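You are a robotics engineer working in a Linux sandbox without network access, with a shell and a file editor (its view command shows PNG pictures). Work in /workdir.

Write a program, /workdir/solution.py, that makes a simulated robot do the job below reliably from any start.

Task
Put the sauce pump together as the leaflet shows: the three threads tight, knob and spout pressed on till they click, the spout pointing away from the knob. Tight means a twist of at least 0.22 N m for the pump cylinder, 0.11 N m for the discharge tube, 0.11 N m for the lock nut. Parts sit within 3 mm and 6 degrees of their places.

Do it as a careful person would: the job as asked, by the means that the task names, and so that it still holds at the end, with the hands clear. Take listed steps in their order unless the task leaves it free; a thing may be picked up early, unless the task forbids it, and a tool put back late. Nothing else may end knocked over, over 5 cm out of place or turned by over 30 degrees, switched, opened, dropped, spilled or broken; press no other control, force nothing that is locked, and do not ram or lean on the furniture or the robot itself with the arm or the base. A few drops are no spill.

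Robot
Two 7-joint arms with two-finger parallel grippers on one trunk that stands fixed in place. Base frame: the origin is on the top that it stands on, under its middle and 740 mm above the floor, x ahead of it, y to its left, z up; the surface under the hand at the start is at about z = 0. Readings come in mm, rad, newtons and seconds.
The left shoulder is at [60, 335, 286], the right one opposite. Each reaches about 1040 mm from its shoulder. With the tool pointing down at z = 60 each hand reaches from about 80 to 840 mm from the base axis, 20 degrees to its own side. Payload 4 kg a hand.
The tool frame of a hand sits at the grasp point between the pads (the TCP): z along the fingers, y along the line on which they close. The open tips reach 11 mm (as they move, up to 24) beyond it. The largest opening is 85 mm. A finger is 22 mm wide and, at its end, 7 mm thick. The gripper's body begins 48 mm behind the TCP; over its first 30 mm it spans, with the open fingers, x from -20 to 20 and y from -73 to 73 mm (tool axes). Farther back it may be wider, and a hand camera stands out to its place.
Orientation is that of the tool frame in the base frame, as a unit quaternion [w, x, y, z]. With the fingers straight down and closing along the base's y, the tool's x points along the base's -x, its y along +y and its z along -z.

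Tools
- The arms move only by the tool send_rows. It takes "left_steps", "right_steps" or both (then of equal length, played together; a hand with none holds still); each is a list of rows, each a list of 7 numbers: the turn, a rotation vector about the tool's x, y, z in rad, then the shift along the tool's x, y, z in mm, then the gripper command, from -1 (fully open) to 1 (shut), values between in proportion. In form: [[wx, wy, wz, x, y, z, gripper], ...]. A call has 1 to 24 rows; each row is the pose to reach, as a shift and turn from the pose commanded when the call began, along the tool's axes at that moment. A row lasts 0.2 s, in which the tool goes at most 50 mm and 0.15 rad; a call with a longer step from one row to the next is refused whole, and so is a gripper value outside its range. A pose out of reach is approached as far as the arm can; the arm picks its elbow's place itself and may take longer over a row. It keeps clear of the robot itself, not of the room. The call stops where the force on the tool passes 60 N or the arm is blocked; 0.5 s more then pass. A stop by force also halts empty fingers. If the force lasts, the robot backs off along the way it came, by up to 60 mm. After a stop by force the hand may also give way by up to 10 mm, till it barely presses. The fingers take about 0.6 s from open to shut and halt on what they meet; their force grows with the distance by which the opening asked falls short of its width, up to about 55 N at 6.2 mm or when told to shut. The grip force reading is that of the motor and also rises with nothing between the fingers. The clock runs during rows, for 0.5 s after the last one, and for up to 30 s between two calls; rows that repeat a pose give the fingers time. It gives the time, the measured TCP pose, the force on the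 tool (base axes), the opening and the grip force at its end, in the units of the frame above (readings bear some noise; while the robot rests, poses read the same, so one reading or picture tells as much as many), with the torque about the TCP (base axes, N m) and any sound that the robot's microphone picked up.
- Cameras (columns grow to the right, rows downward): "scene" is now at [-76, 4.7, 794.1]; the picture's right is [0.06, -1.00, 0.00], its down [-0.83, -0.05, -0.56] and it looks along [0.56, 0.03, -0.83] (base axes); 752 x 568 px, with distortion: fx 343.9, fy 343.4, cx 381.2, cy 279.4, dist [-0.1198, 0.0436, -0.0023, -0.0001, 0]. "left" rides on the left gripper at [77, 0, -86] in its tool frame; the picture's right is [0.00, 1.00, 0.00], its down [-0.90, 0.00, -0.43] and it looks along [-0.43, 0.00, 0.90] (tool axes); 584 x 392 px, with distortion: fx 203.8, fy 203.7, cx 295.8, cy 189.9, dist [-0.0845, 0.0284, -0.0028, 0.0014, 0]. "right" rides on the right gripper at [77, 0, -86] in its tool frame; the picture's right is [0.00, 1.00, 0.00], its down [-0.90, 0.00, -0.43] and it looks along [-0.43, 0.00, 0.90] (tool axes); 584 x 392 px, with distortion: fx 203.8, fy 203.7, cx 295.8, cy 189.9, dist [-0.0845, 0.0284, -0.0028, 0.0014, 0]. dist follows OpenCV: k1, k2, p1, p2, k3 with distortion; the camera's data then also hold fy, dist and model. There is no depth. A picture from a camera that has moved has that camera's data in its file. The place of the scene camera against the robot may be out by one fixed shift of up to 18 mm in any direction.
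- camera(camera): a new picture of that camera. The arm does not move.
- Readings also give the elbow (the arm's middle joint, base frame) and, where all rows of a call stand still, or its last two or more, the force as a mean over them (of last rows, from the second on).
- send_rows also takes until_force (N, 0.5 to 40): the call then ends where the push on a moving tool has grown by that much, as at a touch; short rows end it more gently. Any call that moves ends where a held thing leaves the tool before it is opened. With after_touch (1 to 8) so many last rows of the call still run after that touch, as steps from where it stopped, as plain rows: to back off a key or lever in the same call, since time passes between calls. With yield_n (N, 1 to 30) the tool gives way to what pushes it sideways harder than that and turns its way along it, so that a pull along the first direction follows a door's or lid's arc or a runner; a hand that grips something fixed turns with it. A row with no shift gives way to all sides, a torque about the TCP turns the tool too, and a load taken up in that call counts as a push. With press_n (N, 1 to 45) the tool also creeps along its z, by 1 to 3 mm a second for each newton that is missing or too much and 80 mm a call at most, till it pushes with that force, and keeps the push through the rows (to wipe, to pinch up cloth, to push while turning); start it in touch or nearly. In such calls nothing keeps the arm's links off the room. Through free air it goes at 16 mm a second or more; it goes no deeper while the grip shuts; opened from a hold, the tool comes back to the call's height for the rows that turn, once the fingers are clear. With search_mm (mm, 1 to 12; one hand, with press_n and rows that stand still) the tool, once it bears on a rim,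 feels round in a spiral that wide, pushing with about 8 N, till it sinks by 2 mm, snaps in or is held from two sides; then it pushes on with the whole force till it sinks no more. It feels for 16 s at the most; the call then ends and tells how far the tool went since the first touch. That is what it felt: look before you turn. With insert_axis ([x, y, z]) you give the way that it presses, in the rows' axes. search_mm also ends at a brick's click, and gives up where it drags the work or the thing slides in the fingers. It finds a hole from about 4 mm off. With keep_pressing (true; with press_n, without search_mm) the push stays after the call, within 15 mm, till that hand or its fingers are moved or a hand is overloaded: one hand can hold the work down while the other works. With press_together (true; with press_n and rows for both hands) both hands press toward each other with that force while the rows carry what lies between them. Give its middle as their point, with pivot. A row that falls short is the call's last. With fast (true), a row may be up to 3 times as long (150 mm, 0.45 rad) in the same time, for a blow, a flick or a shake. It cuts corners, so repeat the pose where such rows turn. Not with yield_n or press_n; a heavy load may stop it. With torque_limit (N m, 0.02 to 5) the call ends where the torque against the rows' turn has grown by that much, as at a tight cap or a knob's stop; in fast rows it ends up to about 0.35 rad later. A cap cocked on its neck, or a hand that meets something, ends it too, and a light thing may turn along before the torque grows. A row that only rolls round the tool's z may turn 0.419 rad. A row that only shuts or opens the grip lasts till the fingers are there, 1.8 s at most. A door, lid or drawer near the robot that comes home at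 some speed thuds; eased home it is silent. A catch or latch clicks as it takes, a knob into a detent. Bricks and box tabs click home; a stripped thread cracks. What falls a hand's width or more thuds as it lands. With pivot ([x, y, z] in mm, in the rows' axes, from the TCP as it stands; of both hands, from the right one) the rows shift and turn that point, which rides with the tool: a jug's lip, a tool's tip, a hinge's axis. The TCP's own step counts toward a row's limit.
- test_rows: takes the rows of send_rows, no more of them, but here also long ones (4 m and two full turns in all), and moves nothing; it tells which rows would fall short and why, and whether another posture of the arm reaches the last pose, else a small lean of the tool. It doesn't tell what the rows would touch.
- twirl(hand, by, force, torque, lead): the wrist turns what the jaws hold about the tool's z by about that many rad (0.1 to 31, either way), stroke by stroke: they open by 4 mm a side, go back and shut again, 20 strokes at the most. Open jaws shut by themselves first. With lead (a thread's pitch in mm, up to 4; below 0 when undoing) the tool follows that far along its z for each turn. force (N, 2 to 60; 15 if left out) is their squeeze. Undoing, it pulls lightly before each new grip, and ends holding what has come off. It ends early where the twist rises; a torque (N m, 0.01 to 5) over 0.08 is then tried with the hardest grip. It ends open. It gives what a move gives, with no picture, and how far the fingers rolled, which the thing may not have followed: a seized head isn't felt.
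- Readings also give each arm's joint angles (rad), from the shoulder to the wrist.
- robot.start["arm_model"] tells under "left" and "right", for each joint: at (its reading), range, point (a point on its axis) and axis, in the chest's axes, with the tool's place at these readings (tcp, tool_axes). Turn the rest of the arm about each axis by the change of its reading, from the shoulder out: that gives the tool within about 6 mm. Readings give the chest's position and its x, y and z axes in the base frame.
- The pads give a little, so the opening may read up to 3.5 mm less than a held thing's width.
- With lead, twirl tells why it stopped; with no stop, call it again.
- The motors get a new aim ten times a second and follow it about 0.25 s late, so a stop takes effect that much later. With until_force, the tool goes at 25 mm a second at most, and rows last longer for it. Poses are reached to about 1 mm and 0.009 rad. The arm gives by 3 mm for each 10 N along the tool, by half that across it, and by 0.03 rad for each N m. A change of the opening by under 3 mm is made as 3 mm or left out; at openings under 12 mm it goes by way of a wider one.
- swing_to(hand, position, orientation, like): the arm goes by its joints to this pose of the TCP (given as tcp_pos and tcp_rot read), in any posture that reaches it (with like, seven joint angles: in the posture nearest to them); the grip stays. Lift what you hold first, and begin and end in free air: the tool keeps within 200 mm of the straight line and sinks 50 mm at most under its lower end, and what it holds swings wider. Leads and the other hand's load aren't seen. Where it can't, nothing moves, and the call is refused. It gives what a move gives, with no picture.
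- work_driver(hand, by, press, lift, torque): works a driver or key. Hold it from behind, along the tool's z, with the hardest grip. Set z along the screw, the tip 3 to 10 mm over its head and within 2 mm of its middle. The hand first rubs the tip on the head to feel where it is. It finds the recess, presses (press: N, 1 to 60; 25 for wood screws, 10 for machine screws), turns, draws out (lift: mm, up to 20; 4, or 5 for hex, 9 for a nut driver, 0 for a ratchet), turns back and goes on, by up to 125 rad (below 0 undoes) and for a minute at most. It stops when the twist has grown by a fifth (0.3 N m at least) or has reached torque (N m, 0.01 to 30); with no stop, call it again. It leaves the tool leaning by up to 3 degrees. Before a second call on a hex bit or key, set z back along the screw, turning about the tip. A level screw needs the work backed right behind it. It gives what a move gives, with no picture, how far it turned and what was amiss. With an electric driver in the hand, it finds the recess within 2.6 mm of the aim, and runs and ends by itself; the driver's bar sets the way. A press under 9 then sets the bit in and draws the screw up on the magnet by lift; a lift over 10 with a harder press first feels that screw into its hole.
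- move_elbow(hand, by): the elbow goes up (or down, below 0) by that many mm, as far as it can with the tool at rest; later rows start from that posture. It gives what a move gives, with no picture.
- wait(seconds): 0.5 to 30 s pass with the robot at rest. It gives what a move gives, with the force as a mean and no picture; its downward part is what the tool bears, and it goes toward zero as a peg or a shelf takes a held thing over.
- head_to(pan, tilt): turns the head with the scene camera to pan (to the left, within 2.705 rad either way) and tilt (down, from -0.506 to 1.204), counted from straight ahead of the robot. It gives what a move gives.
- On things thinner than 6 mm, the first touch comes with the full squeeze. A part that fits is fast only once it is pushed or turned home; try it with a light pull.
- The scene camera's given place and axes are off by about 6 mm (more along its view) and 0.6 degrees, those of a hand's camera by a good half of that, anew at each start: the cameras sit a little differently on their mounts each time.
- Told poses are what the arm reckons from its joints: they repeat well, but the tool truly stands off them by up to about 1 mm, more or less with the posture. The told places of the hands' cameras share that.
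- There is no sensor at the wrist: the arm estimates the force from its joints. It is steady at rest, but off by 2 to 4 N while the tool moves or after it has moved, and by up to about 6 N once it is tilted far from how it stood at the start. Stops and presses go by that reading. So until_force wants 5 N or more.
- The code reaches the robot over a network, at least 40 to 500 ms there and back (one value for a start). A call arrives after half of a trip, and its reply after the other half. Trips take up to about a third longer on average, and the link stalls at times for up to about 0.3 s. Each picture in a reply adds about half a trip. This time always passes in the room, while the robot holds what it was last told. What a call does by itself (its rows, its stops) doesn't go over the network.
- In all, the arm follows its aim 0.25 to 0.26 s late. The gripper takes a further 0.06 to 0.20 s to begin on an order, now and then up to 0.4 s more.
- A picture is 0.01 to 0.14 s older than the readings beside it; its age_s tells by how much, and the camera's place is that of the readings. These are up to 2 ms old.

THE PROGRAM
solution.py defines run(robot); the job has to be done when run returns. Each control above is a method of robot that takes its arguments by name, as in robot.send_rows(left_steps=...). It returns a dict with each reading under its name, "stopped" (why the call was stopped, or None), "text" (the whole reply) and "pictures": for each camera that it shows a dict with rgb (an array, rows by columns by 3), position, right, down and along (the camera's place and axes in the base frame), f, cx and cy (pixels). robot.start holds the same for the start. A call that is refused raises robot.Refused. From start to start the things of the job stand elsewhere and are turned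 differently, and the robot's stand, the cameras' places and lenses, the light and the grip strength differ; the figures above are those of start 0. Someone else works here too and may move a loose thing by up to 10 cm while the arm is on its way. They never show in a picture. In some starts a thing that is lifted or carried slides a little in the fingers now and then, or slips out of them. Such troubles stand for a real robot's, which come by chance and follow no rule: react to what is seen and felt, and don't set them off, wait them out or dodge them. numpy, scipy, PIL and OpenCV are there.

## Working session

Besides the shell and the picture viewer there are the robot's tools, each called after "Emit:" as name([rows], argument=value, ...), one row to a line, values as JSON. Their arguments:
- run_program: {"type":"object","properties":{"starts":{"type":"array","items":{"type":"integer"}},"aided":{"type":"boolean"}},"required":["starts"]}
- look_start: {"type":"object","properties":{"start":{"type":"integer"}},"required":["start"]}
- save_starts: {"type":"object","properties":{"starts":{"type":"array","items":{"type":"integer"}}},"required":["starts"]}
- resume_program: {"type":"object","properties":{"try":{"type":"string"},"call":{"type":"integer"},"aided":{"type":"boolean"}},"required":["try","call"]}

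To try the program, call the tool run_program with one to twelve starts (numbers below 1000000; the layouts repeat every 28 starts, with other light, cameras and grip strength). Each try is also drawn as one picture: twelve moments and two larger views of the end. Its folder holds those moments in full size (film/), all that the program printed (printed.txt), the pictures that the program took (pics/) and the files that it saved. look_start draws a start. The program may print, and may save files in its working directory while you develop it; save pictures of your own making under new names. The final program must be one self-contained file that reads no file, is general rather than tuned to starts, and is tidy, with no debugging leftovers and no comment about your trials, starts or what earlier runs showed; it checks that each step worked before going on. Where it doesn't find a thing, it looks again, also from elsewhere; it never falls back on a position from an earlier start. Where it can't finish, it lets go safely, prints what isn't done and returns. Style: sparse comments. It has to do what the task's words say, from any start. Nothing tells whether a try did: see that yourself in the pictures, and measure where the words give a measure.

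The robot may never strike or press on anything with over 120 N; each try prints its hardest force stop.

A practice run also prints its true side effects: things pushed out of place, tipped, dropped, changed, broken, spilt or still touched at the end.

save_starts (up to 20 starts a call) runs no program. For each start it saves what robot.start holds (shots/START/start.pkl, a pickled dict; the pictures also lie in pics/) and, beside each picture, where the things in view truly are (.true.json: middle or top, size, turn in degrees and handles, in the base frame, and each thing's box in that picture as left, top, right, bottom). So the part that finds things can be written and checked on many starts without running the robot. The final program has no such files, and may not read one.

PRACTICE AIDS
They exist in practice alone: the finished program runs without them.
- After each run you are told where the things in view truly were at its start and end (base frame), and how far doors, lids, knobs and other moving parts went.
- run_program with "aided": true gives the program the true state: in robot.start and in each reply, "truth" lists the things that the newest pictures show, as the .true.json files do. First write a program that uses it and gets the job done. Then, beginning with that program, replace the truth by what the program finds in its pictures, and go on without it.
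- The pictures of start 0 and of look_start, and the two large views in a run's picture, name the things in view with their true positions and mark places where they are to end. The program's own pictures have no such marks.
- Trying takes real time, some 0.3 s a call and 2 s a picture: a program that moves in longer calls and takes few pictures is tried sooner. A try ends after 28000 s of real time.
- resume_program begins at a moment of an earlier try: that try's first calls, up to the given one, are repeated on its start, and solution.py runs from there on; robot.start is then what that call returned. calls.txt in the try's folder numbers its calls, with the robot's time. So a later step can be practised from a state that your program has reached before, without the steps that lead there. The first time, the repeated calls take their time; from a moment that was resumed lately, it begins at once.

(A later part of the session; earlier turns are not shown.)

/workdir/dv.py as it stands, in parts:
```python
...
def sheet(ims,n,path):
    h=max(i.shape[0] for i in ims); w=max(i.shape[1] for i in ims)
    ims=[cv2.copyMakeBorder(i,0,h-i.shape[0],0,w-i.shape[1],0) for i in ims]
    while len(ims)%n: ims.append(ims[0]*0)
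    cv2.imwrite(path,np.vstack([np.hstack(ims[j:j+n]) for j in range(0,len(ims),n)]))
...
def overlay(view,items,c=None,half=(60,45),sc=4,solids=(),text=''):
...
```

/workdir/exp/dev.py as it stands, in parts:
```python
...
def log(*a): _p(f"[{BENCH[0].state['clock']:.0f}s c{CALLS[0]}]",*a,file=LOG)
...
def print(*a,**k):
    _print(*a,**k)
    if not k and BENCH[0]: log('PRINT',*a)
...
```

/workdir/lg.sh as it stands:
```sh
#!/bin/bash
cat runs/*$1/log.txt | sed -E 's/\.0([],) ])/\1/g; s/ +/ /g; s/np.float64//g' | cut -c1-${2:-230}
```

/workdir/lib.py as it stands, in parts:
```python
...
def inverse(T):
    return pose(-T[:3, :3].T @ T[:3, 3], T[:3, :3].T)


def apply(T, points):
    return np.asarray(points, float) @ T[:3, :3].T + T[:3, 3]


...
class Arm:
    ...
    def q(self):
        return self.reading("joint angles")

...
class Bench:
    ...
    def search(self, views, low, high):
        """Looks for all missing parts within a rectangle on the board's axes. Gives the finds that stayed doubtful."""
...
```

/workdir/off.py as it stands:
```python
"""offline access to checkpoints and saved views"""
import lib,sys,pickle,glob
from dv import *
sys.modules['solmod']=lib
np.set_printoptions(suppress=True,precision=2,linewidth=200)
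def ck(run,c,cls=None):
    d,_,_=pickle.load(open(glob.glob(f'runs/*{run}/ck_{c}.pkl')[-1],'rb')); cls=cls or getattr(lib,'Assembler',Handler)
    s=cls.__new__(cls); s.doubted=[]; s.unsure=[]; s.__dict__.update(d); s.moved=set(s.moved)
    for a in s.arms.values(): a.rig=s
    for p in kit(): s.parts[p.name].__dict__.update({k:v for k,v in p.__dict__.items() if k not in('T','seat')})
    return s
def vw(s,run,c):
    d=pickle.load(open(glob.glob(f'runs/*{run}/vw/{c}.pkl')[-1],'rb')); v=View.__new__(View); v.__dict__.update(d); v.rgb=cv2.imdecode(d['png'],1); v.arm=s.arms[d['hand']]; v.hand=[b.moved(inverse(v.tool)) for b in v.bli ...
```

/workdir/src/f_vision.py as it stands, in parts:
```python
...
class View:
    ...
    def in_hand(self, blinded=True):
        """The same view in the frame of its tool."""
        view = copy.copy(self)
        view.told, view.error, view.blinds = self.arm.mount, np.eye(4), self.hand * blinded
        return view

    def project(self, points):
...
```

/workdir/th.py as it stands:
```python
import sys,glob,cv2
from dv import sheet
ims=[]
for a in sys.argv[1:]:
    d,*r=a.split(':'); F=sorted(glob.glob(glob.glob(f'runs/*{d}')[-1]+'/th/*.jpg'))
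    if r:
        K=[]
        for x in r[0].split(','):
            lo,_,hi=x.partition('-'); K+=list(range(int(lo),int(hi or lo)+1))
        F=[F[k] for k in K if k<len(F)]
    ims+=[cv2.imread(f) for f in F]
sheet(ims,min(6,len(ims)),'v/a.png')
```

View /workdir/v/a.png

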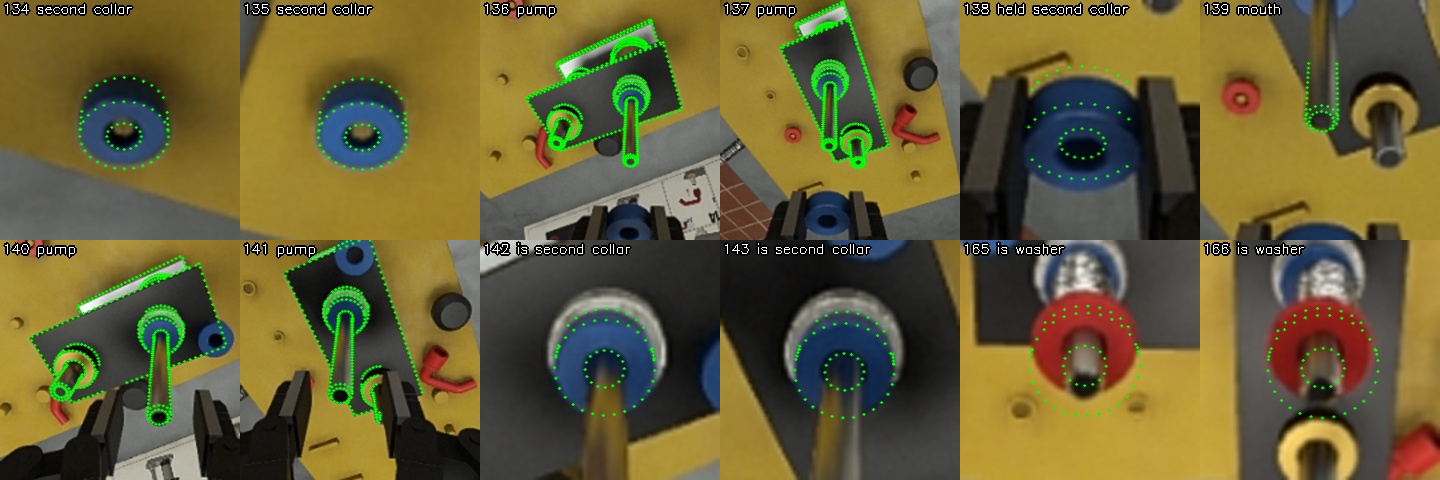

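```bash
cd /workdir && cat > t_pr.py <<'E'
import glob,re,collections
import numpy as np
R=collections.defaultdict(list)
for f in sorted(glob.glob('runs/0[45][0-9]_start*/log.txt')):
    if int(f[5:8])<49: continue
    cur=None
    for l in open(f):
        m=re.search(r'held (.+?) (\d\.\d\d) d \[(.*?)\] \[(.*?)\]',l)
        if m:
            cur=dict(n=m[1],s=float(m[2]),d=[float(x) for x in m[3].split()],p=[],run=f[5:].split('/')[0].replace('_start','/')); R[m[1]].append(cur)
        m=re.search(r'probe (.+?) sunk (\S+)/(\S+) ',l)
        if m and cur and m[1]==cur['n']: cur['p'].append(float(m[2]))
for n,L in R.items():
    L=[c for c in L if c['p']]
    print(n,len(L),'dx',np.round(np.percentile([c['d'][0] for c in L],[0,25,50,75,100]),2))
    for c in L:
        if len(c['p'])>(2 if n in('bridge plate','guide bush') else 1) or abs(c['d'][0])>1.1: print('    ',c['run'],c['s'],c['d'],c['p'])
E
python3 t_pr.py
```

```text
white ball 24 dx [-1.17 -0.72 -0.29 -0.    0.5 ]
     052/89 0.57 [-1.17, -0.09, -0.07] [2.7]
blue ball 24 dx [-0.92 -0.66 -0.5  -0.15  0.21]
seal 28 dx [-0.92 -0.16 -0.06  0.22  0.84]
     052/108 0.26 [0.68, 0.15, 0.04] [-1.4, 6.7]
cylinder 23 dx [-0.87 -0.38 -0.12  0.15  0.86]
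discharge tube 22 dx [-0.56 -0.25 -0.09  0.18  0.53]
     052/93 0.5 [-0.26, 0.02, -0.1] [-0.6, 5.8]
plunger 21 dx [-0.87 -0.62 -0.47 -0.23  0.07]
bridge plate 20 dx [-0.68 -0.35 -0.08  0.36  0.63]
     049/14 0.68 [-0.43, -0.25, -0.06] [50.1, -0.6, -0.1, 0.0, -0.1, 0.3, 0.1, 0.2, 44.9]
     052/85 0.59 [0.63, 0.35, 1.3] [-0.1, -0.5, -0.2, 0.1, 50.7, 42.3]
lock nut 20 dx [-0.85 -0.52 -0.3  -0.07  0.36]
     049/14 0.6 [-0.35, -0.16, 0.02] [0.0, 31.0]
     049/17 0.61 [-0.85, -0.15, -0.02] [-0.3, 0.0, -0.1, 0.0, 31.0]
     049/18 0.62 [-0.21, 0.05, 0.02] [0.1, 30.8]
guide bush 25 dx [-0.84 -0.22 -0.07  0.13  0.53]
     049/13 0.64 [-0.29, 0.01, 0.13] [0.2, 90.6, -0.2, -0.5, 0.3, 3.0]
     049/14 0.56 [0.18, -0.33, 0.1] [-0.3, 0.0, 0.0, 0.2, 0.3]
     049/14 0.55 [0.01, 0.03, 0.01] [0.1, 0.2, 0.1, 0.0, 0.3, 0.3, 0.4, 0.3, 0.3, 0.5, 0.2, 0.3, 0.2]
     049/14 0.58 [-0.04, 0.03, -0.02] [0.4, 0.3, 0.4, 0.5, 0.3, 0.7, 0.4, 0.9, 0.6, 0.6, 0.5, 0.8, 0.8]
     049/14 0.58 [-0.22, -0.02, 0.13] [0.3, 0.0, 0.2, 0.5, 0.1]
     049/14 0.58 [-0.07, -0.01, 0.12] [0.3, 0.4, 0.3, 0.5, 0.3, 0.5, 0.3, 0.3, 0.5, 0.5, 89.8, 3.1]
     049/15 0.57 [0.37, -0.16, -0.08] [0.3, 90.1, -0.5, -0.2, -0.4, -0.5, 2.4]
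     049/16 0.54 [0.06, 0.03, 0.04] [5.1, -92.3, -92.2, -90.0, -85.4, -50.0, -20.5, -13.6, -0.0, -0.0, -0.1, -0.1, 0.3, -0.0]
     051/14 0.55 [-0.07, -0.42, -0.01] [90.7, 3.6, -1.9, -1.8, -1.8, -1.8, 2.9]
     052/84 0.54 [-0.01, -0.04, -0.03] [0.6, 0.1, 90.0, 2.3, -1.5, -1.2, 3.8, -1.1, -1.1, 4.1]
     052/87 0.55 [-0.18, -0.14, -0.07] [90.1, 0.4, 0.5, 0.5, 0.4, 3.0]
     052/88 0.51 [-0.23, -0.1, 0.17] [-1.0, 0.2, 91.1, 0.9, 0.9, 0.9, 0.6, 0.9, 0.6, 1.4, 0.5, 1.3, 0.8, 0.7, 0.7, 4.3, 0.8, 0.6, 1.3, 1.4, 1.1, 0.6, 1.8, 0.6, 0.5, 0.8, 1.0, 0.9, 0.5, 0.9, -0.6, 0.5, 0.5, -0.1, -0.1, 3.0, 0.8, 1.0, 0.5, 1.4, 0.3, 1.3, 0.7, 1.4, 0.4, 1.1, 3.7, 3.4, -0.5, 0.4, -0.9, 3.4, 0.3, 0.3, 0.6, -0.3, 0.3, -0.3, 3.8]
     052/90 0.61 [-0.29, -0.11, 0.17] [90.1, -0.0, 0.1, -0.0, -0.0, 3.5]
     052/93 0.61 [-0.36, -0.08, 0.17] [90.2, 0.4, 0.3, 0.3, 0.9, 0.8, 0.6, 0.6, 0.9, 4.1]
first collar 22 dx [-1.06 -0.61 -0.22 -0.04  0.42]
     049/14 0.58 [-0.02, 0.09, 0.08] [-0.3, -0.1, 0.2, 66.1]
     049/27 0.52 [-0.69, 0.32, 0.0] [0.9, 65.5]
     052/85 0.62 [-0.25, 0.23, 1.54] [1.9, 66.1]
     052/87 0.57 [-0.94, -0.2, -0.03] [0.5, 65.9]
     052/88 0.55 [-0.54, -0.1, 0.17] [3.1, 66.0]
     052/90 0.6 [-0.74, -0.11, 0.4] [0.2, 66.3]
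second collar 20 dx [-1.45 -0.75 -0.38 -0.05  0.84]
     049/15 0.63 [-1.4, -0.07, 0.32] [66.0]
     052/84 0.47 [-1.25, -0.12, 3.98] [1.2, 65.7]
     052/85 0.49 [-1.45, 0.21, 0.28] [5.7]
     052/94 0.65 [-1.12, 0.08, 0.29] [66.0]
spring 29 dx [-0.95 -0.28 -0.12  0.09  0.43]
     049/16 0.25 [0.21, 0.22, 0.02] [-0.4, 0.4, 0.4, 0.4, 0.4]
     049/16 0.24 [-0.04, -0.01, 0.01] [0.4, 0.4, 0.3, 0.7, 0.6, 0.7, 0.6, 0.5, 0.6, 0.8, 0.6, 0.6, 0.6]
washer 20 dx [-0.97 -0.79 -0.38 -0.22  0.33]
     049/14 0.56 [-0.34, -0.24, 0.02] [-0.2, -0.3, -0.2, 0.1, -0.3]
     049/15 0.56 [-0.88, -0.14, -0.01] [0.3, 14.5]
     049/25 0.38 [-0.75, 0.16, -0.04] [0.5, 15.2]
     052/89 0.5 [-0.22, -0.0, 0.02] [1.0, 14.4]
     052/90 0.43 [-0.27, -0.08, 0.04] [0.6, 14.2]
knob 19 dx [-1.13 -0.76 -0.5  -0.16  0.01]
     049/14 0.65 [-0.08, -0.07, -0.03] [-0.1, 0.1, 8.0]
     049/15 0.62 [-0.89, 0.01, -0.1] [0.2, 7.9]
     049/25 0.57 [-1.13, 0.07, -0.02] [0.3, 8.1]
     049/8 0.64 [-0.07, 0.11, 6.98] [-0.1, 0.1, 0.2, 7.5]
     052/85 0.63 [-0.86, -0.03, -0.05] [0.1, -0.1, 0.0, 7.7]
     052/90 0.5 [-0.33, -0.07, 0.03] [0.4, 0.0, -0.1, 0.0, 7.0]
     052/93 0.64 [-0.5, -0.02, 0.0] [0.2, 8.0]
spout 21 dx [-1.95 -0.68 -0.18  0.03  1.4 ]
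     049/13 0.64 [-0.08, 0.02, -0.39] [-0.5, 7.3]
     049/14 0.28 [1.4, -0.08, 1.17] [2.6, 2.5, 2.5, 2.2, 2.5]
     049/15 0.43 [-1.95, -0.47, 1.56] [0.5, 0.0, 0.1, 0.3, 0.2]
     049/15 0.54 [0.18, 0.1, -0.71] [0.6, 8.1]
     049/17 0.19 [0.07, -0.39, -0.07] [0.3, 6.9]
     049/18 0.66 [-0.29, -0.03, -0.45] [-0.3, 4.6]
     049/27 0.5 [0.03, -0.16, 0.35] [-1.1, 7.6]
     052/100 0.64 [-1.23, -0.09, -0.49] [7.5]
     052/87 0.44 [-1.33, -0.15, 1.23] [8.3]
     052/89 0.55 [-0.72, -0.26, 0.1] [-0.2, 7.2]
     052/90 0.48 [-0.18, -0.12, -0.1] [0.3, 7.1]
     052/93 0.48 [-1.24, -0.53, 0.6] [2.5, 7.7]
```

```bash
cd /workdir && cat > t_c.py <<'E'
from off import *
ims=[]
for run,ckn,cs in(('052_start85',846,(864,866)),('052_start94',763,(783,))):
    s=ck(run,ckn)
    for c in cs:
        try: v=vw(s,run,c)
        except Exception as e: print(e); continue
        h=v.in_hand(); x,y=np.int32(h.project(np.array([0,0,18.])))
        ims.append(cv2.resize(v.rgb[y-40:y+40,x-45:x+45,::-1],None,fx=5,fy=5,interpolation=cv2.INTER_CUBIC))
sheet(ims,3,'v/a.png')
E
python3 t_c.py; ls runs/052_start85/vw | sort -n | sed -n '/^85[0-9]/p;/^86[0-9]/p' | tr '\n' ' '; grep -n "def finger_reach" -A6 src/c_collide.py; cat src/f_vision.py | sed -n 1,140p
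```

```text
851.pkl 855.pkl 864.pkl 866.pkl 6:def finger_reach(opening):
7-    """How far the finger tips stand beyond the TCP."""
8-    return 24.3 - 0.92 * (57.15 - np.sqrt(57.15**2 - (opening / 2 - 4.9) ** 2))
9-
10-
11-def lattice(xs, ys, zs, radius):
12-    return np.array([(x, y, z, radius) for x in xs for y in ys for z in zs], float)
COLOURS = ("red", "blue", "white", "black", "steel", "brass", "wire")
OPEN_FINGERS = lines(*[(np.multiply(a, (1, side, 1)), np.multiply(b, (1, side, 1))) for side in (1, -1) for a, b in (
    ((-10.1, 42.6, 7), (-10.1, 42.6, -17)), ((-8.5, 42.6, 9), (7.5, 42.6, 9)), ((9.2, 43.5, 9), (9.2, 50, 9)),
    ((9.2, 50.9, 7), (9.2, 50.9, -24)), ((9.2, 45.45, 7), (9.2, 45.45, -24)), ((9.2, 46.3, -26.1), (9.2, 50, -26.1)))])


def ramp(x, low, high):
    return np.clip((x - low) / (high - low), 0, 1)


class View:
    """A picture with its camera; a hand's picture also knows where that hand stood."""

    def __init__(self, picture, arm=None):
        self.rgb, self.arm = np.ascontiguousarray(picture["rgb"], np.uint8), arm
        self.told = told_place(picture)
        self.focal = np.array([picture["f"], picture.get("fy", picture["f"])])
        self.centre = np.array([picture["cx"], picture["cy"]])
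        self.dist = np.array(picture.get("dist", np.zeros(5)), float)
        self.error = np.eye(4)
        self.blinds = []
        if arm:
            self.tool, self.hand = self.told @ inverse(arm.mount), hand_solids(arm.width)
            self.blinds = [s.moved(self.tool) for s in self.hand + (arm.part.solids(arm.held) if arm.part else [])]

    @property
    def place(self):
        return self.error @ self.told @ (self.arm.correction if self.arm else np.eye(4))

    @property
    def eye(self):
        return self.place[:3, 3]

    def in_hand(self, blinded=True):
        """The same view in the frame of its tool."""
        view = copy.copy(self)
        view.told, view.error, view.blinds = self.arm.mount, np.eye(4), self.hand * blinded
        return view

    def project(self, points):
        T = self.place
        p = (points - T[:3, 3]) @ T[:3, :3]
        depth = np.maximum(p[..., 2], 1e-3)
        x, y = np.clip(p[..., 0] / depth, -4, 4), np.clip(p[..., 1] / depth, -4, 4)
        k1, k2, p1, p2, k3 = self.dist
        r = x * x + y * y
        s = 1 + r * (k1 + r * (k2 + r * k3))
        return np.stack([x * s + 2 * p1 * x * y + p2 * (r + 2 * x * x),
                         y * s + p1 * (r + 2 * y * y) + 2 * p2 * x * y], -1) * self.focal + self.centre

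    def sees(self, points, solids=(), border=4):
        uv, eye = self.project(points), self.eye
        seen = (uv > border).all(axis=1) & (uv < np.array(self.rgb.shape[1::-1]) - 1 - border).all(axis=1)
        if seen.any():
            middle = points[seen].mean(axis=0)
            spread = np.linalg.norm(points[seen] - middle, axis=1).max() + 2
            for grow, group in ((0.8, self.blinds), (-0.3, solids)):
                for solid in group:
                    share = np.clip((solid.T[:3, 3] - middle) @ (eye - middle) / norm(eye - middle) ** 2, 0, 1)
                    if norm(middle + share * (eye - middle) - solid.T[:3, 3]) < spread + norm(solid.half):
                        seen &= ~solid.hides(points, eye, grow)
        return seen

    @cached_property
    def tones(self):
        """Logarithmic colours, with the colour differences stressed."""
        rgb = cv2.GaussianBlur(self.rgb.astype(np.float32), (0, 0), 0.5)
        level = np.percentile(self.rgb[::4, ::4, 1], 70)
        mix = np.array([[0.33, 0.34, 0.33], [0.7, -0.7, 0], [0.3, 0.3, -0.6]], np.float32)
        return np.log(rgb + np.float32(0.5 * level + 5)) @ mix.T

    @cached_property
    def grain(self):
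        """How finely patterned the picture is round each pixel."""
        grey = self.tones[..., 0]
        fine = np.abs(grey - cv2.medianBlur(grey, 5))
        return (cv2.GaussianBlur(np.minimum(fine, 0.08), (0, 0), 2.0) * 10)[..., None]

    @cached_property
    def colours(self):
        """How well each pixel suits each of the COLOURS, 0 to 255."""
        r, g, b = np.moveaxis(self.rgb.astype(np.float32) + 6, 2, 0)
        small = cv2.resize(self.rgb, None, fx=0.25, fy=0.25, interpolation=cv2.INTER_AREA)
        around = cv2.resize(cv2.medianBlur(small, 25), r.shape[::-1]).astype(np.float32) + 6
        level = np.maximum(around.max(axis=2), 0.8 * np.percentile(small.max(axis=2), 70))
        top = np.maximum(np.maximum(r, g), b)
        pale = ramp(np.minimum(np.minimum(r, g), b) / top, 0.45, 0.65)
        return np.dstack([np.uint8(255 * suits) for suits in (
            ramp(r / g, 1.7, 2.2) * ramp(b / g, 0.5, 0.75),
            ramp(b / r, 1.35, 1.8),
            pale * ramp(np.maximum(b / around[..., 2], g / around[..., 1] - 0.03), 1.02, 1.25) * ramp(top / level, 0.7, 0.95),
            ramp(top / level, 0.85, 0.55) * ramp(b / top, 0.35, 0.6) * ramp(r / top, 0.45, 0.6),
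            pale,
            np.maximum(ramp(b / r, 0.72, 0.55) * ramp(g / r, 0.45, 0.6), 0.8 * ramp(top, 225, 250)),
            ramp(self.grain[..., 0], 0.1, 0.3) * ramp(cv2.blur(b, (5, 5)) / cv2.blur(top, (5, 5)), 0.3, 0.5))])


def sample(image, uv):
    flat = uv.reshape(-1, uv.shape[-2], 2).astype(np.float32)
    values = cv2.remap(image, flat, None, cv2.INTER_LINEAR, borderMode=cv2.BORDER_REPLICATE)
    return values.reshape(uv.shape[:-1] + image.shape[2:])


class Evidence:
    """The picture edges near a shape's outline in one view."""

    def __init__(self, shape, T, view, reach, solids=(), layer="tones"):
        points, tangents, weights = shape.edges(apply(inverse(T), view.eye))
        points, tangents = apply(T, points), tangents @ T[:3, :3].T
        seen = view.sees(points, solids) if len(points) else np.zeros(0, bool)
        self.points, tangents, self.weights = points[seen], tangents[seen], weights[seen]
        self.share = seen.mean() if len(points) else 0.0
        if not seen.any():
            return
        uv = self.uv = view.project(self.points)
        slopes = (view.project(self.points[:, None] + 0.1 * np.eye(3)) - uv[:, None]) / 0.1
        along = unit((tangents[:, :, None] * slopes).sum(1))
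        across = along[:, ::-1] * (1, -1)
        self.pull = (slopes * across[:, None]).sum(2)
        reach = min(24.0, 2.0 + reach * np.median(np.linalg.norm(self.pull, axis=1)))
        ticks = np.arange(-int(reach * 2) - 2, int(reach * 2) + 3) / 2
        grid = uv[:, None, None] + np.array([-1.2, 0, 1.2])[:, None, None] * along[:, None, None]
        tones = sample(getattr(view, layer), grid + ticks[:, None] * across[:, None, None]).mean(axis=1)
        steep = np.linalg.norm(tones[:, 2:] - tones[:, :-2], axis=2)
        left, mid, right = steep[:, :-2], steep[:, 1:-1], steep[:, 2:]
        peaks = np.where((mid > left) & (mid >= right), mid, 0)
        offsets = ticks[2:-2] + 0.25 * (left - right) / np.minimum(left - 2 * mid + right, -1e-6)
        best = np.argsort(-peaks, axis=1)[:, :6]
        peaks, self.offsets = np.take_along_axis(peaks, best, 1), np.take_along_axis(offsets, best, 1)
        self.strengths = peaks**2 / (peaks**2 + 0.035**2) * (0.7 + 0.3 * peaks / (peaks + 0.15))

    def rates(self, pivot):
        """Pixels that each point moves per mm and per rad of a motion about the pivot."""
        return np.hstack([self.pull, np.cross(self.points - pivot, self.pull)])


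def motion(step, pivot):
    R = rot(step[3:])
    return pose(pivot + step[:3] - R @ pivot, R)
```

View /workdir/v/a.png

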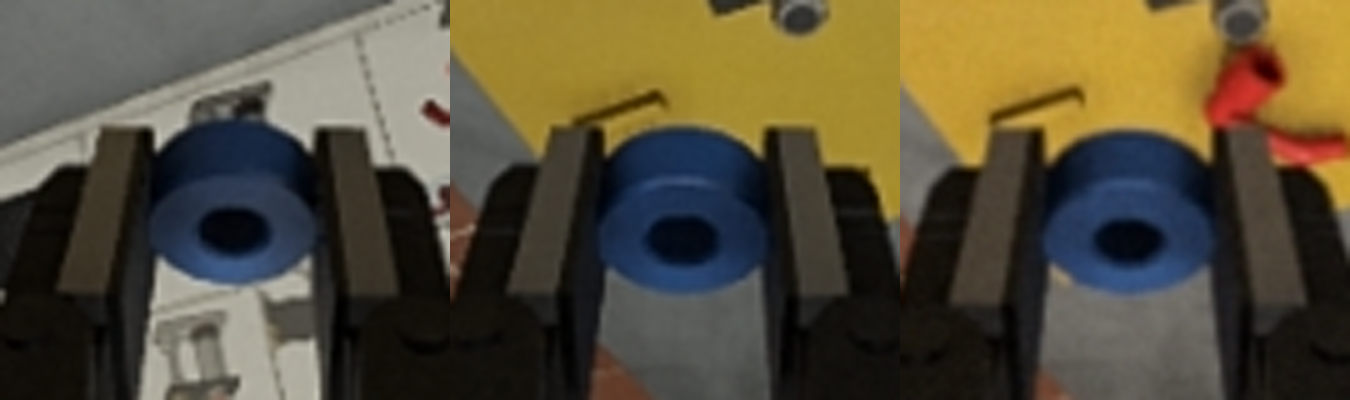

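```bash
cd /workdir && cat > t_c.py <<'E'
from off import *
run='052_start86'; s=ck(run,456)
V=[vw(s,run,c) for c in (519,521,523)]
p=s.parts['bridge plate']; p.T=None
s.mistaken=[]
s.search(V,(-300,-300),(400,300))
print(inverse(s.board)@p.T)
ims=[overlay(v,[(p.shape,p.T)],p.centre,(110,80),2) for v in V]
sheet(ims,3,'v/a.png')
pickle.dump(p.T,open('v/p86.pkl','wb'))
print([(q.name,apply(inverse(s.board),q.centre).round()) for q in s.parts.values() if q.T is not None])
E
python3 t_c.py; cat src/h_search.py
```

```text
[[  0.02  -0.97   0.25 158.02]
 [  1.     0.03   0.04  37.64]
 [ -0.05   0.25   0.97  21.62]
 [  0.     0.     0.     1.  ]]
[('body', array([-1., -2., 25.])), ('white ball', array([-25.,  -2.,  34.])), ('blue ball', array([37., -3., 33.])), ('seal', array([-25.,  -2.,  29.])), ('cylinder', array([-25.,  -2.,  73.])), ('discharge tube', array([37., -3., 94.])), ('plunger', array([-25.,  -2., 134.])), ('bridge plate', array([159.,  38.,  24.])), ('lock nut', array([ -25., -136.,   18.])), ('guide bush', array([-52.,  64.,  20.])), ('first collar', array([-259.,  -55.,   22.])), ('second collar', array([-259., -120.,   22.])), ('spring', array([  28., -145.,   37.])), ('washer', array([  60., -105.,   23.])), ('knob', array([221., -42.,  28.])), ('spout', array([ 119., -159.,   22.]))]
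def open_pixels(view, solids):
    """1 where the picture shows the table or what lies on it, 0 where one of the solids is in the way."""
    rows, columns = view.rgb.shape[:2]
    uv = np.stack(np.meshgrid(np.arange(1, columns, 3.0), np.arange(1, rows, 3.0)), 2)
    rays = cv2.undistortPoints(((uv - view.centre) / view.focal).reshape(-1, 1, 2), np.eye(3), view.dist)[:, 0]
    rays, eye = np.column_stack([rays, np.ones(len(rays))]) @ view.place[:3, :3].T, view.eye
    ground = eye + rays * (eye[2] / np.maximum(-rays[:, 2:], 0.2))
    free = rays[:, 2] < -0.2
    for solid in solids:
        free[free] = ~solid.hides(ground[free], eye, 2.5)
    return cv2.resize(free.reshape(uv.shape[:2]).astype(np.float32), (columns, rows))


def resting(part, axes, place):
    """The part's pose with its middle over the place and its lowest point at the place's height."""
    lowest = (part.skin @ axes.T)[:, 2].min() if not isinstance(part, Ball) else (axes @ part.middle)[2] - part.size
    return pose(place - (axes @ part.middle) * (1, 1, 0) - lowest * UP, axes)


class Search:
    """Edges and colours of several views, gathered on level planes, in which outlines are tried everywhere."""

    CELL, STEP, LEVELS, BINS, RIM = 2.0, 6.0, 11, 8, 46

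    def __init__(self, views, board, known, low, high):
        self.board = board
        self.grid = np.stack(np.meshgrid(*[np.arange(a, b, self.CELL) for a, b in zip(low, high)], [0.0]), -1)[:, :, 0]
        rows, columns = self.grid.shape[:2]
        rims = [bar((*(BOARD_MIDDLE + BOARD_HALF * a), 8), (*(BOARD_MIDDLE + BOARD_HALF * b), 8), 0.5, 4).moved(board)
                for a, b in (((1, 1), (1, -1)), ((1, -1), (-1, -1)), ((-1, -1), (-1, 1)), ((-1, 1), (1, 1)))]
        layers = [(v, open_pixels(v, v.blinds + known), open_pixels(v, rims)) for v in views]
        self.edges = np.zeros((self.LEVELS, self.BINS, rows + 2 * self.RIM, columns + 2 * self.RIM), np.int8)
        self.colours = np.zeros((self.LEVELS, len(COLOURS)) + self.edges.shape[2:], np.int8)
        inner = np.s_[self.RIM:-self.RIM, self.RIM:-self.RIM]
        for level in range(self.LEVELS):
            points = apply(board, self.grid + UP * level * self.STEP).astype(np.float32)
            total = sum(self.contribution(points, *layer) for layer in layers)
            mean = total[..., 1:3] / (total[..., :1] + 0.02)
            for k in range(self.BINS):
                angle = 2 * np.pi * k / self.BINS
                along = cv2.GaussianBlur(mean[..., 0] * np.cos(angle) + mean[..., 1] * np.sin(angle), (0, 0), 0.6)
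                self.edges[level, k][inner] = 100 * np.clip(along, -0.15, 0.6)
            self.colours[level][(slice(None), *inner)] = np.moveaxis(total[..., 4:] / (total[..., 3:4] + 0.02), 2, 0) / 2.55

    def contribution(self, points, view, free, off_rims):
        coarse = points[::4, ::4]
        way = view.eye - coarse
        far = np.linalg.norm(way, axis=2)
        wide = np.stack(np.meshgrid(np.arange(points.shape[1]) / 4, np.arange(points.shape[0]) / 4), 2).astype(np.float32)
        spread = cv2.remap(np.dstack([view.project(coarse), (way[..., 2] / far) ** 4 * (250 / far) ** 2]).astype(np.float32),
                           wide, None, cv2.INTER_LINEAR, borderMode=cv2.BORDER_REPLICATE)
        uv = np.ascontiguousarray(spread[..., :2])
        weight = cv2.erode(cv2.remap(free, uv, None, cv2.INTER_LINEAR), np.ones((3, 3))) * spread[..., 2]
        tones = sample(view.tones, uv)
        gx, gy = (cv2.Sobel(tones, cv2.CV_32F, *d, scale=0.125) for d in ((1, 0), (0, 1)))
        scale = 1 / ((gx * gx + gy * gy).sum(2) + 0.035**2)
        ones, trust = np.ones_like(weight), sample(off_rims, uv)
        found = [trust, (gy * gy - gx * gx).sum(2) * scale * trust, -2 * (gx * gy).sum(2) * scale * trust]
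        return np.dstack(found + [ones, cv2.remap(view.colours, uv, None, cv2.INTER_NEAREST)]) * weight[..., None]

    def mean(self, maps, points, kinds):
        rows, columns = self.grid.shape[:2]
        total = np.zeros((rows, columns), np.int16)
        cells = np.round(points / (self.CELL, self.CELL, self.STEP)).astype(int) + (self.RIM, self.RIM, 0)
        for (x, y, level), kind in zip(cells, kinds):
            total += maps[min(level, self.LEVELS - 1), kind, y:y + rows, x:x + columns]
        return total * np.float32(0.01 / len(points))

    def proposals(self, part, count):
        """The likeliest few poses of the part for each way that it can rest."""
        outside = (np.abs(self.grid[..., :2] - BOARD_MIDDLE) - BOARD_HALF).max(axis=2)
        surfaces = [(BOARD_TOP, outside < 0.5 * part.size), (0.0, outside > -0.5 * part.size)]
        inner, found = part.core, []
        for rest in part.rests():
            base = resting(part, rest, np.zeros(3))
            shape = part.shape.moved(base)
            points, tangents, _ = shape.edges(UP * 3000)
            if (points[:, 2] < 54).sum() < 12:
                points, tangents = shape.creases[:, :3], shape.creases[:, 3:6]
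            keep = thinned(np.flatnonzero(points[:, 2] < 54), 70)
            points, slopes = points[keep], np.arctan2(tangents[keep, 1], tangents[keep, 0])
            inside = apply(base, inner)
            inside = inside[inside[:, 2] < 54]
            turns = 1 if part.round and abs(rest[2, 2]) > 0.99 else int(1.3 * part.size) + 4
            best, poses, which = np.zeros(outside.shape, np.float32), [], np.zeros(outside.shape, np.int16)
            for yaw in np.linspace(0, 2 * np.pi, turns, endpoint=False):
                bins = np.round((slopes + yaw) * self.BINS / np.pi).astype(int) % self.BINS
                for height, allowed in surfaces:
                    T = pose(UP * height, rot(UP * yaw))
                    tint = self.mean(self.colours, apply(T, inside), [COLOURS.index(part.colour)] * len(inside))
                    outline = self.mean(self.edges, apply(T, points), bins)
                    score = (0.3 * tint**2 if part.colour == "wire" else (outline + 0.03) * (0.1 + tint)) * allowed
                    which[score > best] = len(poses)
                    best = np.maximum(best, score)
                    poses.append(T @ base)
            peaks = np.argwhere((best == cv2.dilate(best, np.ones((7, 7)))) & (best > 0.02))
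            peaks = sorted(map(tuple, peaks), key=lambda at: -best[at])[:count]
            found += [(best[at], self.board @ pose(self.grid[at]) @ poses[which[at]]) for at in peaks]
        top = max((score for score, _ in found), default=0)
        return [T for score, T in found if score > 0.3 * top]


def tint(part, T, views, solids):
    """How far the pictures show the part's colour where it would be."""
    points, seen = apply(T, part.core), []
    for view in views:
        uv = view.project(points[view.sees(points, solids)]).round().astype(int)
        seen += list(view.colours[uv[:, 1], uv[:, 0], COLOURS.index(part.colour)])
    return float(np.sum(seen)) / 255 / (len(seen) + 1)


def hover(part, T, board):
    """How far the part's lowest point is over the board or the table."""
    points = apply(inverse(board) @ T, part.skin if not isinstance(part, Ball) else [part.middle])
    ground = BOARD_TOP * (np.abs(points[:, :2] - BOARD_MIDDLE) < BOARD_HALF - 2).all(axis=1)
    return (points[:, 2] - ground).min() - part.size * isinstance(part, Ball)


def settle_on(part, T, views, solids, spread, board):
    """Fits a resting part near T to the views. Gives its pose and its likeness, about 1 for the real thing."""
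    points, chosen = apply(T, part.core), []
    for view in sorted(views, key=lambda v: norm(v.eye - points.mean(axis=0))):
        if len(chosen) < 4 and view.sees(points, solids, 10).mean() > 0.35:
            chosen.append(view)
    if isinstance(part, Ball):
        turns = np.zeros((6, 0))
    elif part.round:
        flat = abs(T[2, 2]) > 0.99 and part.height > 0.8 * part.size
        turn = spread * (0.012 if flat else min(0.06, 2.0 / part.size))
        turns = freedom(0, (turn, turn, 0), T[:3, :3])
    else:
        turns = freedom(0, spread * 0.035)
    T, support = fit(part.shape, T, chosen, np.hstack([freedom((spread, spread, min(spread, 3.0))), turns]), solids, layer=part.layer)
    space = hover(part, T, board)
    if chosen and 0.8 < abs(space) and space < 4:
        sight = unit(sum(unit(view.eye - apply(T, part.middle)) for view in chosen))
        down = fit(part.shape, shifted(T, -space * sight / max(sight[2], 0.5)), chosen,
                   np.hstack([freedom((1.5, 1.5, 0.2)), 0.3 * turns]), solids, layer=part.layer, tries=200)
        T, support = down if space < -1.5 or down[1] > 0.88 * support else (T, support)
    mirrors = part.colour == "steel" and part.round and abs(T[2, 2]) > 0.98
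    return T, support * (0.25 + 0.75 * max(tint(part, T, chosen, solids), 0.65 * mirrors)) / part.usual


def try_rests(part, found, views, solids, board):
    """Tries the fit again with a round part resting in each of its ways."""
    T = found[0]
    turns = np.arctan2(T[1, 2], T[0, 2]) + SPINS[::4]
    place = np.r_[apply(T, part.middle)[:2], apply(T, part.skin)[:, 2].min() - hover(part, T, board)]
    for rest in part.rests() if part.round and not isinstance(part, Ball) else ():
        for turn in turns if abs(rest[2, 2]) < 0.99 else turns[:1]:
            rival = settle_on(part, resting(part, rot(UP * turn) @ rest, place), views, solids, 3.0, board)
            found = rival if rival[1] > found[1] + 0.06 else found
    return found


def polish(part, found, views, solids, tries, board):
    """Tries the fit again from turned poses, for a part that leans on something."""
    rng = np.random.default_rng(2)
    for _ in range(0 if isinstance(part, Ball) else tries):
        T = found[0]
        start = motion(np.r_[0, 0, 0, rng.normal(size=3) * min(0.4, 9 / part.size)], apply(T, part.middle)) @ T
        found = max(found, settle_on(part, start, views, solids, 3.5, board), key=lambda f: f[1])
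    return found


def find_board(view):
    """The board's rough pose, from its colour; it may be the wrong way round."""
    grid = np.stack(np.meshgrid(np.arange(0, 1100, 3.0), np.arange(-600, 600, 3.0), [BOARD_TOP]), -1)[:, :, 0]
    hue, depth, light = np.moveaxis(cv2.cvtColor(sample(view.rgb, view.project(grid)), cv2.COLOR_RGB2HSV), 2, 0)
    mask = cv2.morphologyEx(np.uint8((hue > 15) & (hue < 38) & (depth > 120) & (light > 40)), cv2.MORPH_OPEN, np.ones((3, 3)))
    count, labels, stats, _ = cv2.connectedComponentsWithStats(mask)
    if count < 2:
        return None
    centre, size, angle = cv2.minAreaRect(grid[labels == 1 + np.argmax(stats[1:, 4])][:, :2].astype(np.float32))
    if np.abs(np.sort(size)[::-1] - 2 * BOARD_HALF).max() > 45:
        return None
    return pose((*centre, 0), rot(UP * np.radians((angle + 90 * (size[0] < size[1])) % 180))) @ pose((*-BOARD_MIDDLE, 0))


def find_leaflet(view, board, views):
    """The leaflet's pose behind the board, roughly from the scene's view and then from the others."""
    poses = np.array([board @ pose((u, v, 0), rot(UP * yaw)) for u in range(-200, 201, 12) for v in range(220, 340, 8)
                      for yaw in np.arange(-0.4, 0.41, 0.04)], np.float32)
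    points, tangents, _ = LEAFLET.edges(apply(inverse(board @ pose((0, 270, 0))), view.eye))
    keep = thinned(np.arange(len(points)), 70)
    tones, scores = cv2.GaussianBlur(view.tones[..., 0], (0, 0), 1.5), []
    for batch in np.array_split(poses, 20):
        uv, ahead = (view.project(p @ batch[:, :3, :3].transpose(0, 2, 1) + batch[:, None, :3, 3])
                     for p in (points[keep], points[keep] + tangents[keep]))
        across = 2.5 * unit(ahead - uv)[..., ::-1] * (1, -1)
        scores.append(np.minimum(np.abs(sample(tones, uv + across) - sample(tones, uv - across)), 0.15).mean(axis=1))
    rough = poses[np.argsort(-np.concatenate(scores))[:24:4]].astype(float)
    return max((fit(LEAFLET, T, views, freedom((18, 14, 0), (0, 0, 0.03))) for T in rough), key=lambda f: f[1])
```

View /workdir/v/a.png

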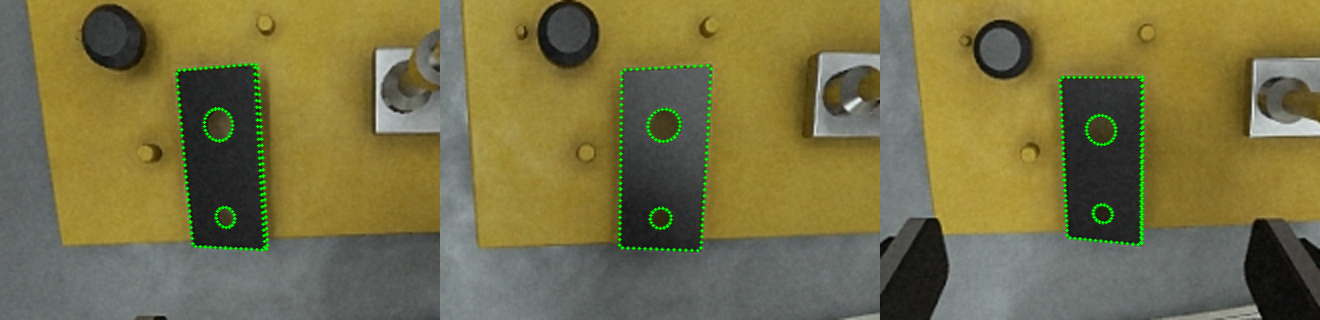

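```bash
cd /workdir && ./lg.sh 052_start88 230 | sed -n '/checkpoint plunger/,/checkpoint lock nut/p' | head -90
```

```text
[916s c441] === checkpoint plunger
[916s c441] plan bridge plate 0.2s right final w 56 pitch 0 tool tilt 0 -> 0 from [ 205.6 -135.3 23.7] t 0.5
[927s c446] examine bridge plate 0.2s True [ 203.7 -135.4 23.5] t 0 like 0.90 th [71, 72]
[937s c452] taken bridge plate width 56.0/56 now 56 grip 31.2
[946s c456] pump 0.4s sup 0.49 moved 0.2 [-2.4 -2.5] -0.6 [73, 74]
[946s c456] held bridge plate 0.62 d [ 0.08 -0.12 0.07] [ 0.2 -0.3 0. ] end [20.07 -0.19 15.45] th 75
[946s c456] mouth off (tool) [ 0.26 0.15 -0. ] [76]
[961s c464] probe bridge plate sunk 50.0/48.5 end [ -0.4 0.4 168.5] F [-1. 2. -3.] 
[968s c467] probe bridge plate sunk 44.7/45 end [ 0.3 -0.1 116.3] F [-1. 2. 2.] 
[979s c473] pump 1.9s sup 0.17 moved 1.2 [-3.5 -2.2] -0.9 [77, 78]
[979s c473] inspect bridge plate like 0.89 d [2.2 0.7 0.1] rot [-0.9 0.1 0.4] [79, 80] True
[990s c477] pump 1.9s sup 0.17 moved 0.3 [-3.4 -1.9] -0.5 [81, 82]
[990s c477] inspect bridge plate like 0.91 d [2.1 0.4 0.1] rot [-1. 0.1 0. ] [83, 84] True
[1001s c481] pump 1.9s sup 0.17 moved 0.2 [-3.4 -1.7] -1.1 [85, 86]
[1001s c481] inspect bridge plate like 0.92 d [ 0. -0.1 0.2] rot [-0.6 0.2 0.5] [87, 88] True
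[1015s c489] swivel bridge plate 1.4 
[1021s c493] pump 1.8s sup 0.17 moved 0.1 [-3.3 -1.7] -1.4 [89, 90]
[1021s c493] inspect bridge plate like 0.99 d [ 0.1 -0.8 0.2] rot [-0.5 -0. 1.9] [91, 92] True
[1021s c493] true_plate hole [-21.9 -1.6 116. ] 
[1021s c493] 
[1021s c493] === checkpoint bridge plate
[1021s c493] plan lock nut 0.5s right final w 27.2 pitch 0 tool tilt 1 -> 0 from [179.4 -33.2 18.4] t 0.8
[1032s c498] examine lock nut 1.0s True [178.2 -33. 18. ] t 0 like 0.65 th [93, 94]
[1042s c503] taken lock nut width 28.0/27.2 now 28 grip 31.8
[1051s c507] pump 1.8s sup 0.44 moved 0.4 [-3.1 -2.1] -0.3 [95, 96]
[1051s c507] held lock nut 0.53 d [-0.43 0.02 1.56] [ 0.1 -3.4 0. ] end [-1.44 0.01 27.58] th 97
[1051s c507] mouth off (tool) [-0.53 0.07 -0. ] [98]
[1065s c515] probe lock nut sunk 32.4/32 end [ 39.3 -0.6 128.6] F [-0. 5. 1.] 
[1070s c517] stroke 5 z 154.7 F [-4. 3. 13.] M 0.20 w 28 
[1075s c521] fast True
[1090s c530] stroke 9 z 154.1 F [-2. -5. 15.] M 0.07 w 26.8 
[1105s c539] stroke 9 z 151.3 F [-2. -4. 12.] M -0.02 w 26.4 
[1120s c547] stroke 8 z 153.3 F [-2. 0. 14.] M -0.08 w 26.4 
[1135s c557] stroke 9 z 152.9 F [-1. 1. -3.] M -0.02 w 26.8 STOP
[1149s c571] tighten False need 0.23 8 11 -6 11 5 -5 -2 3 0 2 -8 -4 -17 -13 
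[1164s c580] stroke 8 z 151.8 F [-3. -0. 14.] M 0.12 w 27.6 
[1181s c590] stroke 9 z 150.7 F [-3. 1. 13.] M -0.02 w 28 
[1196s c599] stroke 9 z 151.3 F [-2. -0. 16.] M -0.01 w 26.8 
[1213s c608] stroke 8 z 150.7 F [-0. 2. -2.] M -0.01 w 26.4 STOP
[1238s c629] tighten False need 0.19 -15 -1 6 5 -4 -5 -9 16 -7 0 -1 -12 3 7 
[1249s c636] stroke 8 z 147.6 F [-1. 2. 15.] M -0.06 w 26.8 
[1263s c644] stroke 8 z 150.5 F [-2. 1. 14.] M -0.01 w 26.4 
[1277s c653] stroke 8 z 149.4 F [-2. -1. 14.] M -0.08 w 26.8 
[1291s c662] stroke 7 z 147.2 F [-2. -2. 15.] M -0.07 w 26.8 
[1307s c671] stroke 9 z 146.2 F [-1. 1. 14.] M 0.12 w 26.4 
[1322s c680] stroke 9 z 145.9 F [-2. 2. 16.] M -0.14 w 26.8 
[1336s c689] stroke 8 z 146.9 F [-2. -1. 13.] M 0.20 w 26.4 
[1353s c699] stroke 9 z 146.9 F [-0. 4. 14.] M 0.09 w 26.4 
[1368s c708] stroke 9 z 145 F [-3. 2. 13.] M 0.05 w 26.4 
[1382s c716] stroke 8 z 145.6 F [-2. 1. 13.] M -0.02 w 26.4 
[1398s c726] stroke 9 z 145.4 F [-0. 4. 14.] M 0.01 w 26.4 
[1431s c755] tighten True need 0.10 19 -19 -2 4 -7 1 0 -36 10 -5 8 4 -7 14 15 16 -3 17 28 25 18 50 
[1448s c763] pump 1.8s sup 0.37 moved 11.3 [-0.6 9. ] -21.4 [99, 100]
[1448s c763] inspect lock nut like 0.91 d [-0.1 -0.2 -0.5] rot [0.2 0. 0. ] [101, 102] True
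[1458s c767] pump 2.1s sup 0.21 moved 4.2 [ 2.3 12. ] -28.5 [103, 104]
[1458s c767] inspect bridge plate like 0.56 d [-1.3 -2.3 2.3] rot [0. 1.4 4.3] [105, 106] True
[1466s c771] pump 2.2s sup 0.20 moved 4.6 [ 5.3 15.5] -34.7 [107, 108]
[1466s c771] inspect bridge plate like 0.45 d [0.4 0.3 0.4] rot [-0.3 -0.4 0.6] [109, 110] False
[1480s c778] ! swivel the fingers missed the bridge plate
[1480s c778] ! true_plate the fingers missed the bridge plate
[1480s c778] PRINT lock nut: the fingers missed the bridge plate
[1486s c782] pump 1.8s sup 0.35 moved 6.3 [ 0.3 11.6] -24.9 [111, 112]
[1486s c782] inspect lock nut like 0.77 d [ 1.1 -0. 2.1] rot [-0.8 0.1 0. ] [113, 114] True
[1498s c788] stroke 4 z 149.4 F [ 1. 2. -3.] M -0.05 w 26.8 STOP
[1512s c802] tighten False need 0.28 16 37 18 30 23 37 26 20 3 17 27 25 23 13 
[1526s c811] stroke 9 z 145.2 F [ 1. 2. -2.] M 0.10 w 26.8 STOP
[1528s c814] tighten True need 0.28 58 36 41 
[1542s c822] pump 1.8s sup 0.34 moved 2.5 [ 2.7 12.6] -26.9 [115, 116]
[1542s c822] inspect lock nut like 0.79 d [-0.4 -0.2 1.1] rot [-0.1 -0.4 -0. ] [117, 118] True
[1575s c831] pump 2.2s sup 0.16 moved 3.6 [ 5.7 14.6] -34.5 [119, 120]
[1575s c831] inspect bridge plate like 0.99 d [-1.4 -4.3 0.2] rot [-0.4 -0.3 7. ] [121, 122] True
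[1608s c839] pump 2.0s sup 0.17 moved 0.6 [ 5.3 15. ] -34.6 [123, 124]
[1608s c839] inspect bridge plate like 0.94 d [ 0.3 -0.2 0. ] rot [-0.2 -0.1 0.1] [125, 126] True
[1624s c847] swivel bridge plate -12.2 
[1632s c851] pump 2.0s sup 0.16 moved 1.9 [ 3.9 13.7] -27.6 [127, 128]
[1632s c851] inspect bridge plate like 0.87 d [-0. 2.5 0.3] rot [-0.1 0.4 -4.6] [129, 130] True
[1643s c855] pump 2.0s sup 0.18 moved 6.5 [2.1 7.5] -19.6 [131, 132]
[1643s c855] inspect bridge plate like 0.55 d [0. 1.6 0.7] rot [ 0.1 -0.4 -2.8] [133, 134] True
[1659s c863] swivel bridge plate 3.9 
[1667s c867] pump 1.9s sup 0.27 moved 3 [0.3 5.2] -14.2 [135, 136]
[1667s c867] inspect bridge plate like 0.41 d [-0.5 0.1 0.2] rot [ 0.2 0.5 -1.8] [137, 138] False
[1667s c867] true_plate hole [-24.1 0. 116. ] 
[1667s c867] 
[1667s c867] === checkpoint lock nut
```

```bash
cd /workdir && python3 th.py 052_start88:77-80,93-110; ls runs/052_start88/film; grep -iE "bridge|pump body|nut|tube" runs/052_start88/printed.txt | tail -5 | cut -c1-200
```

```text
00_0s.png
01_75s.png
02_208s.png
03_417s.png
04_801s.png
05_1108s.png
06_1680s.png
07_2290s.png
08_2970s.png
09_3470s.png
10_4053s.png
11_4656s.png
lock nut: the fingers missed the bridge plate
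```

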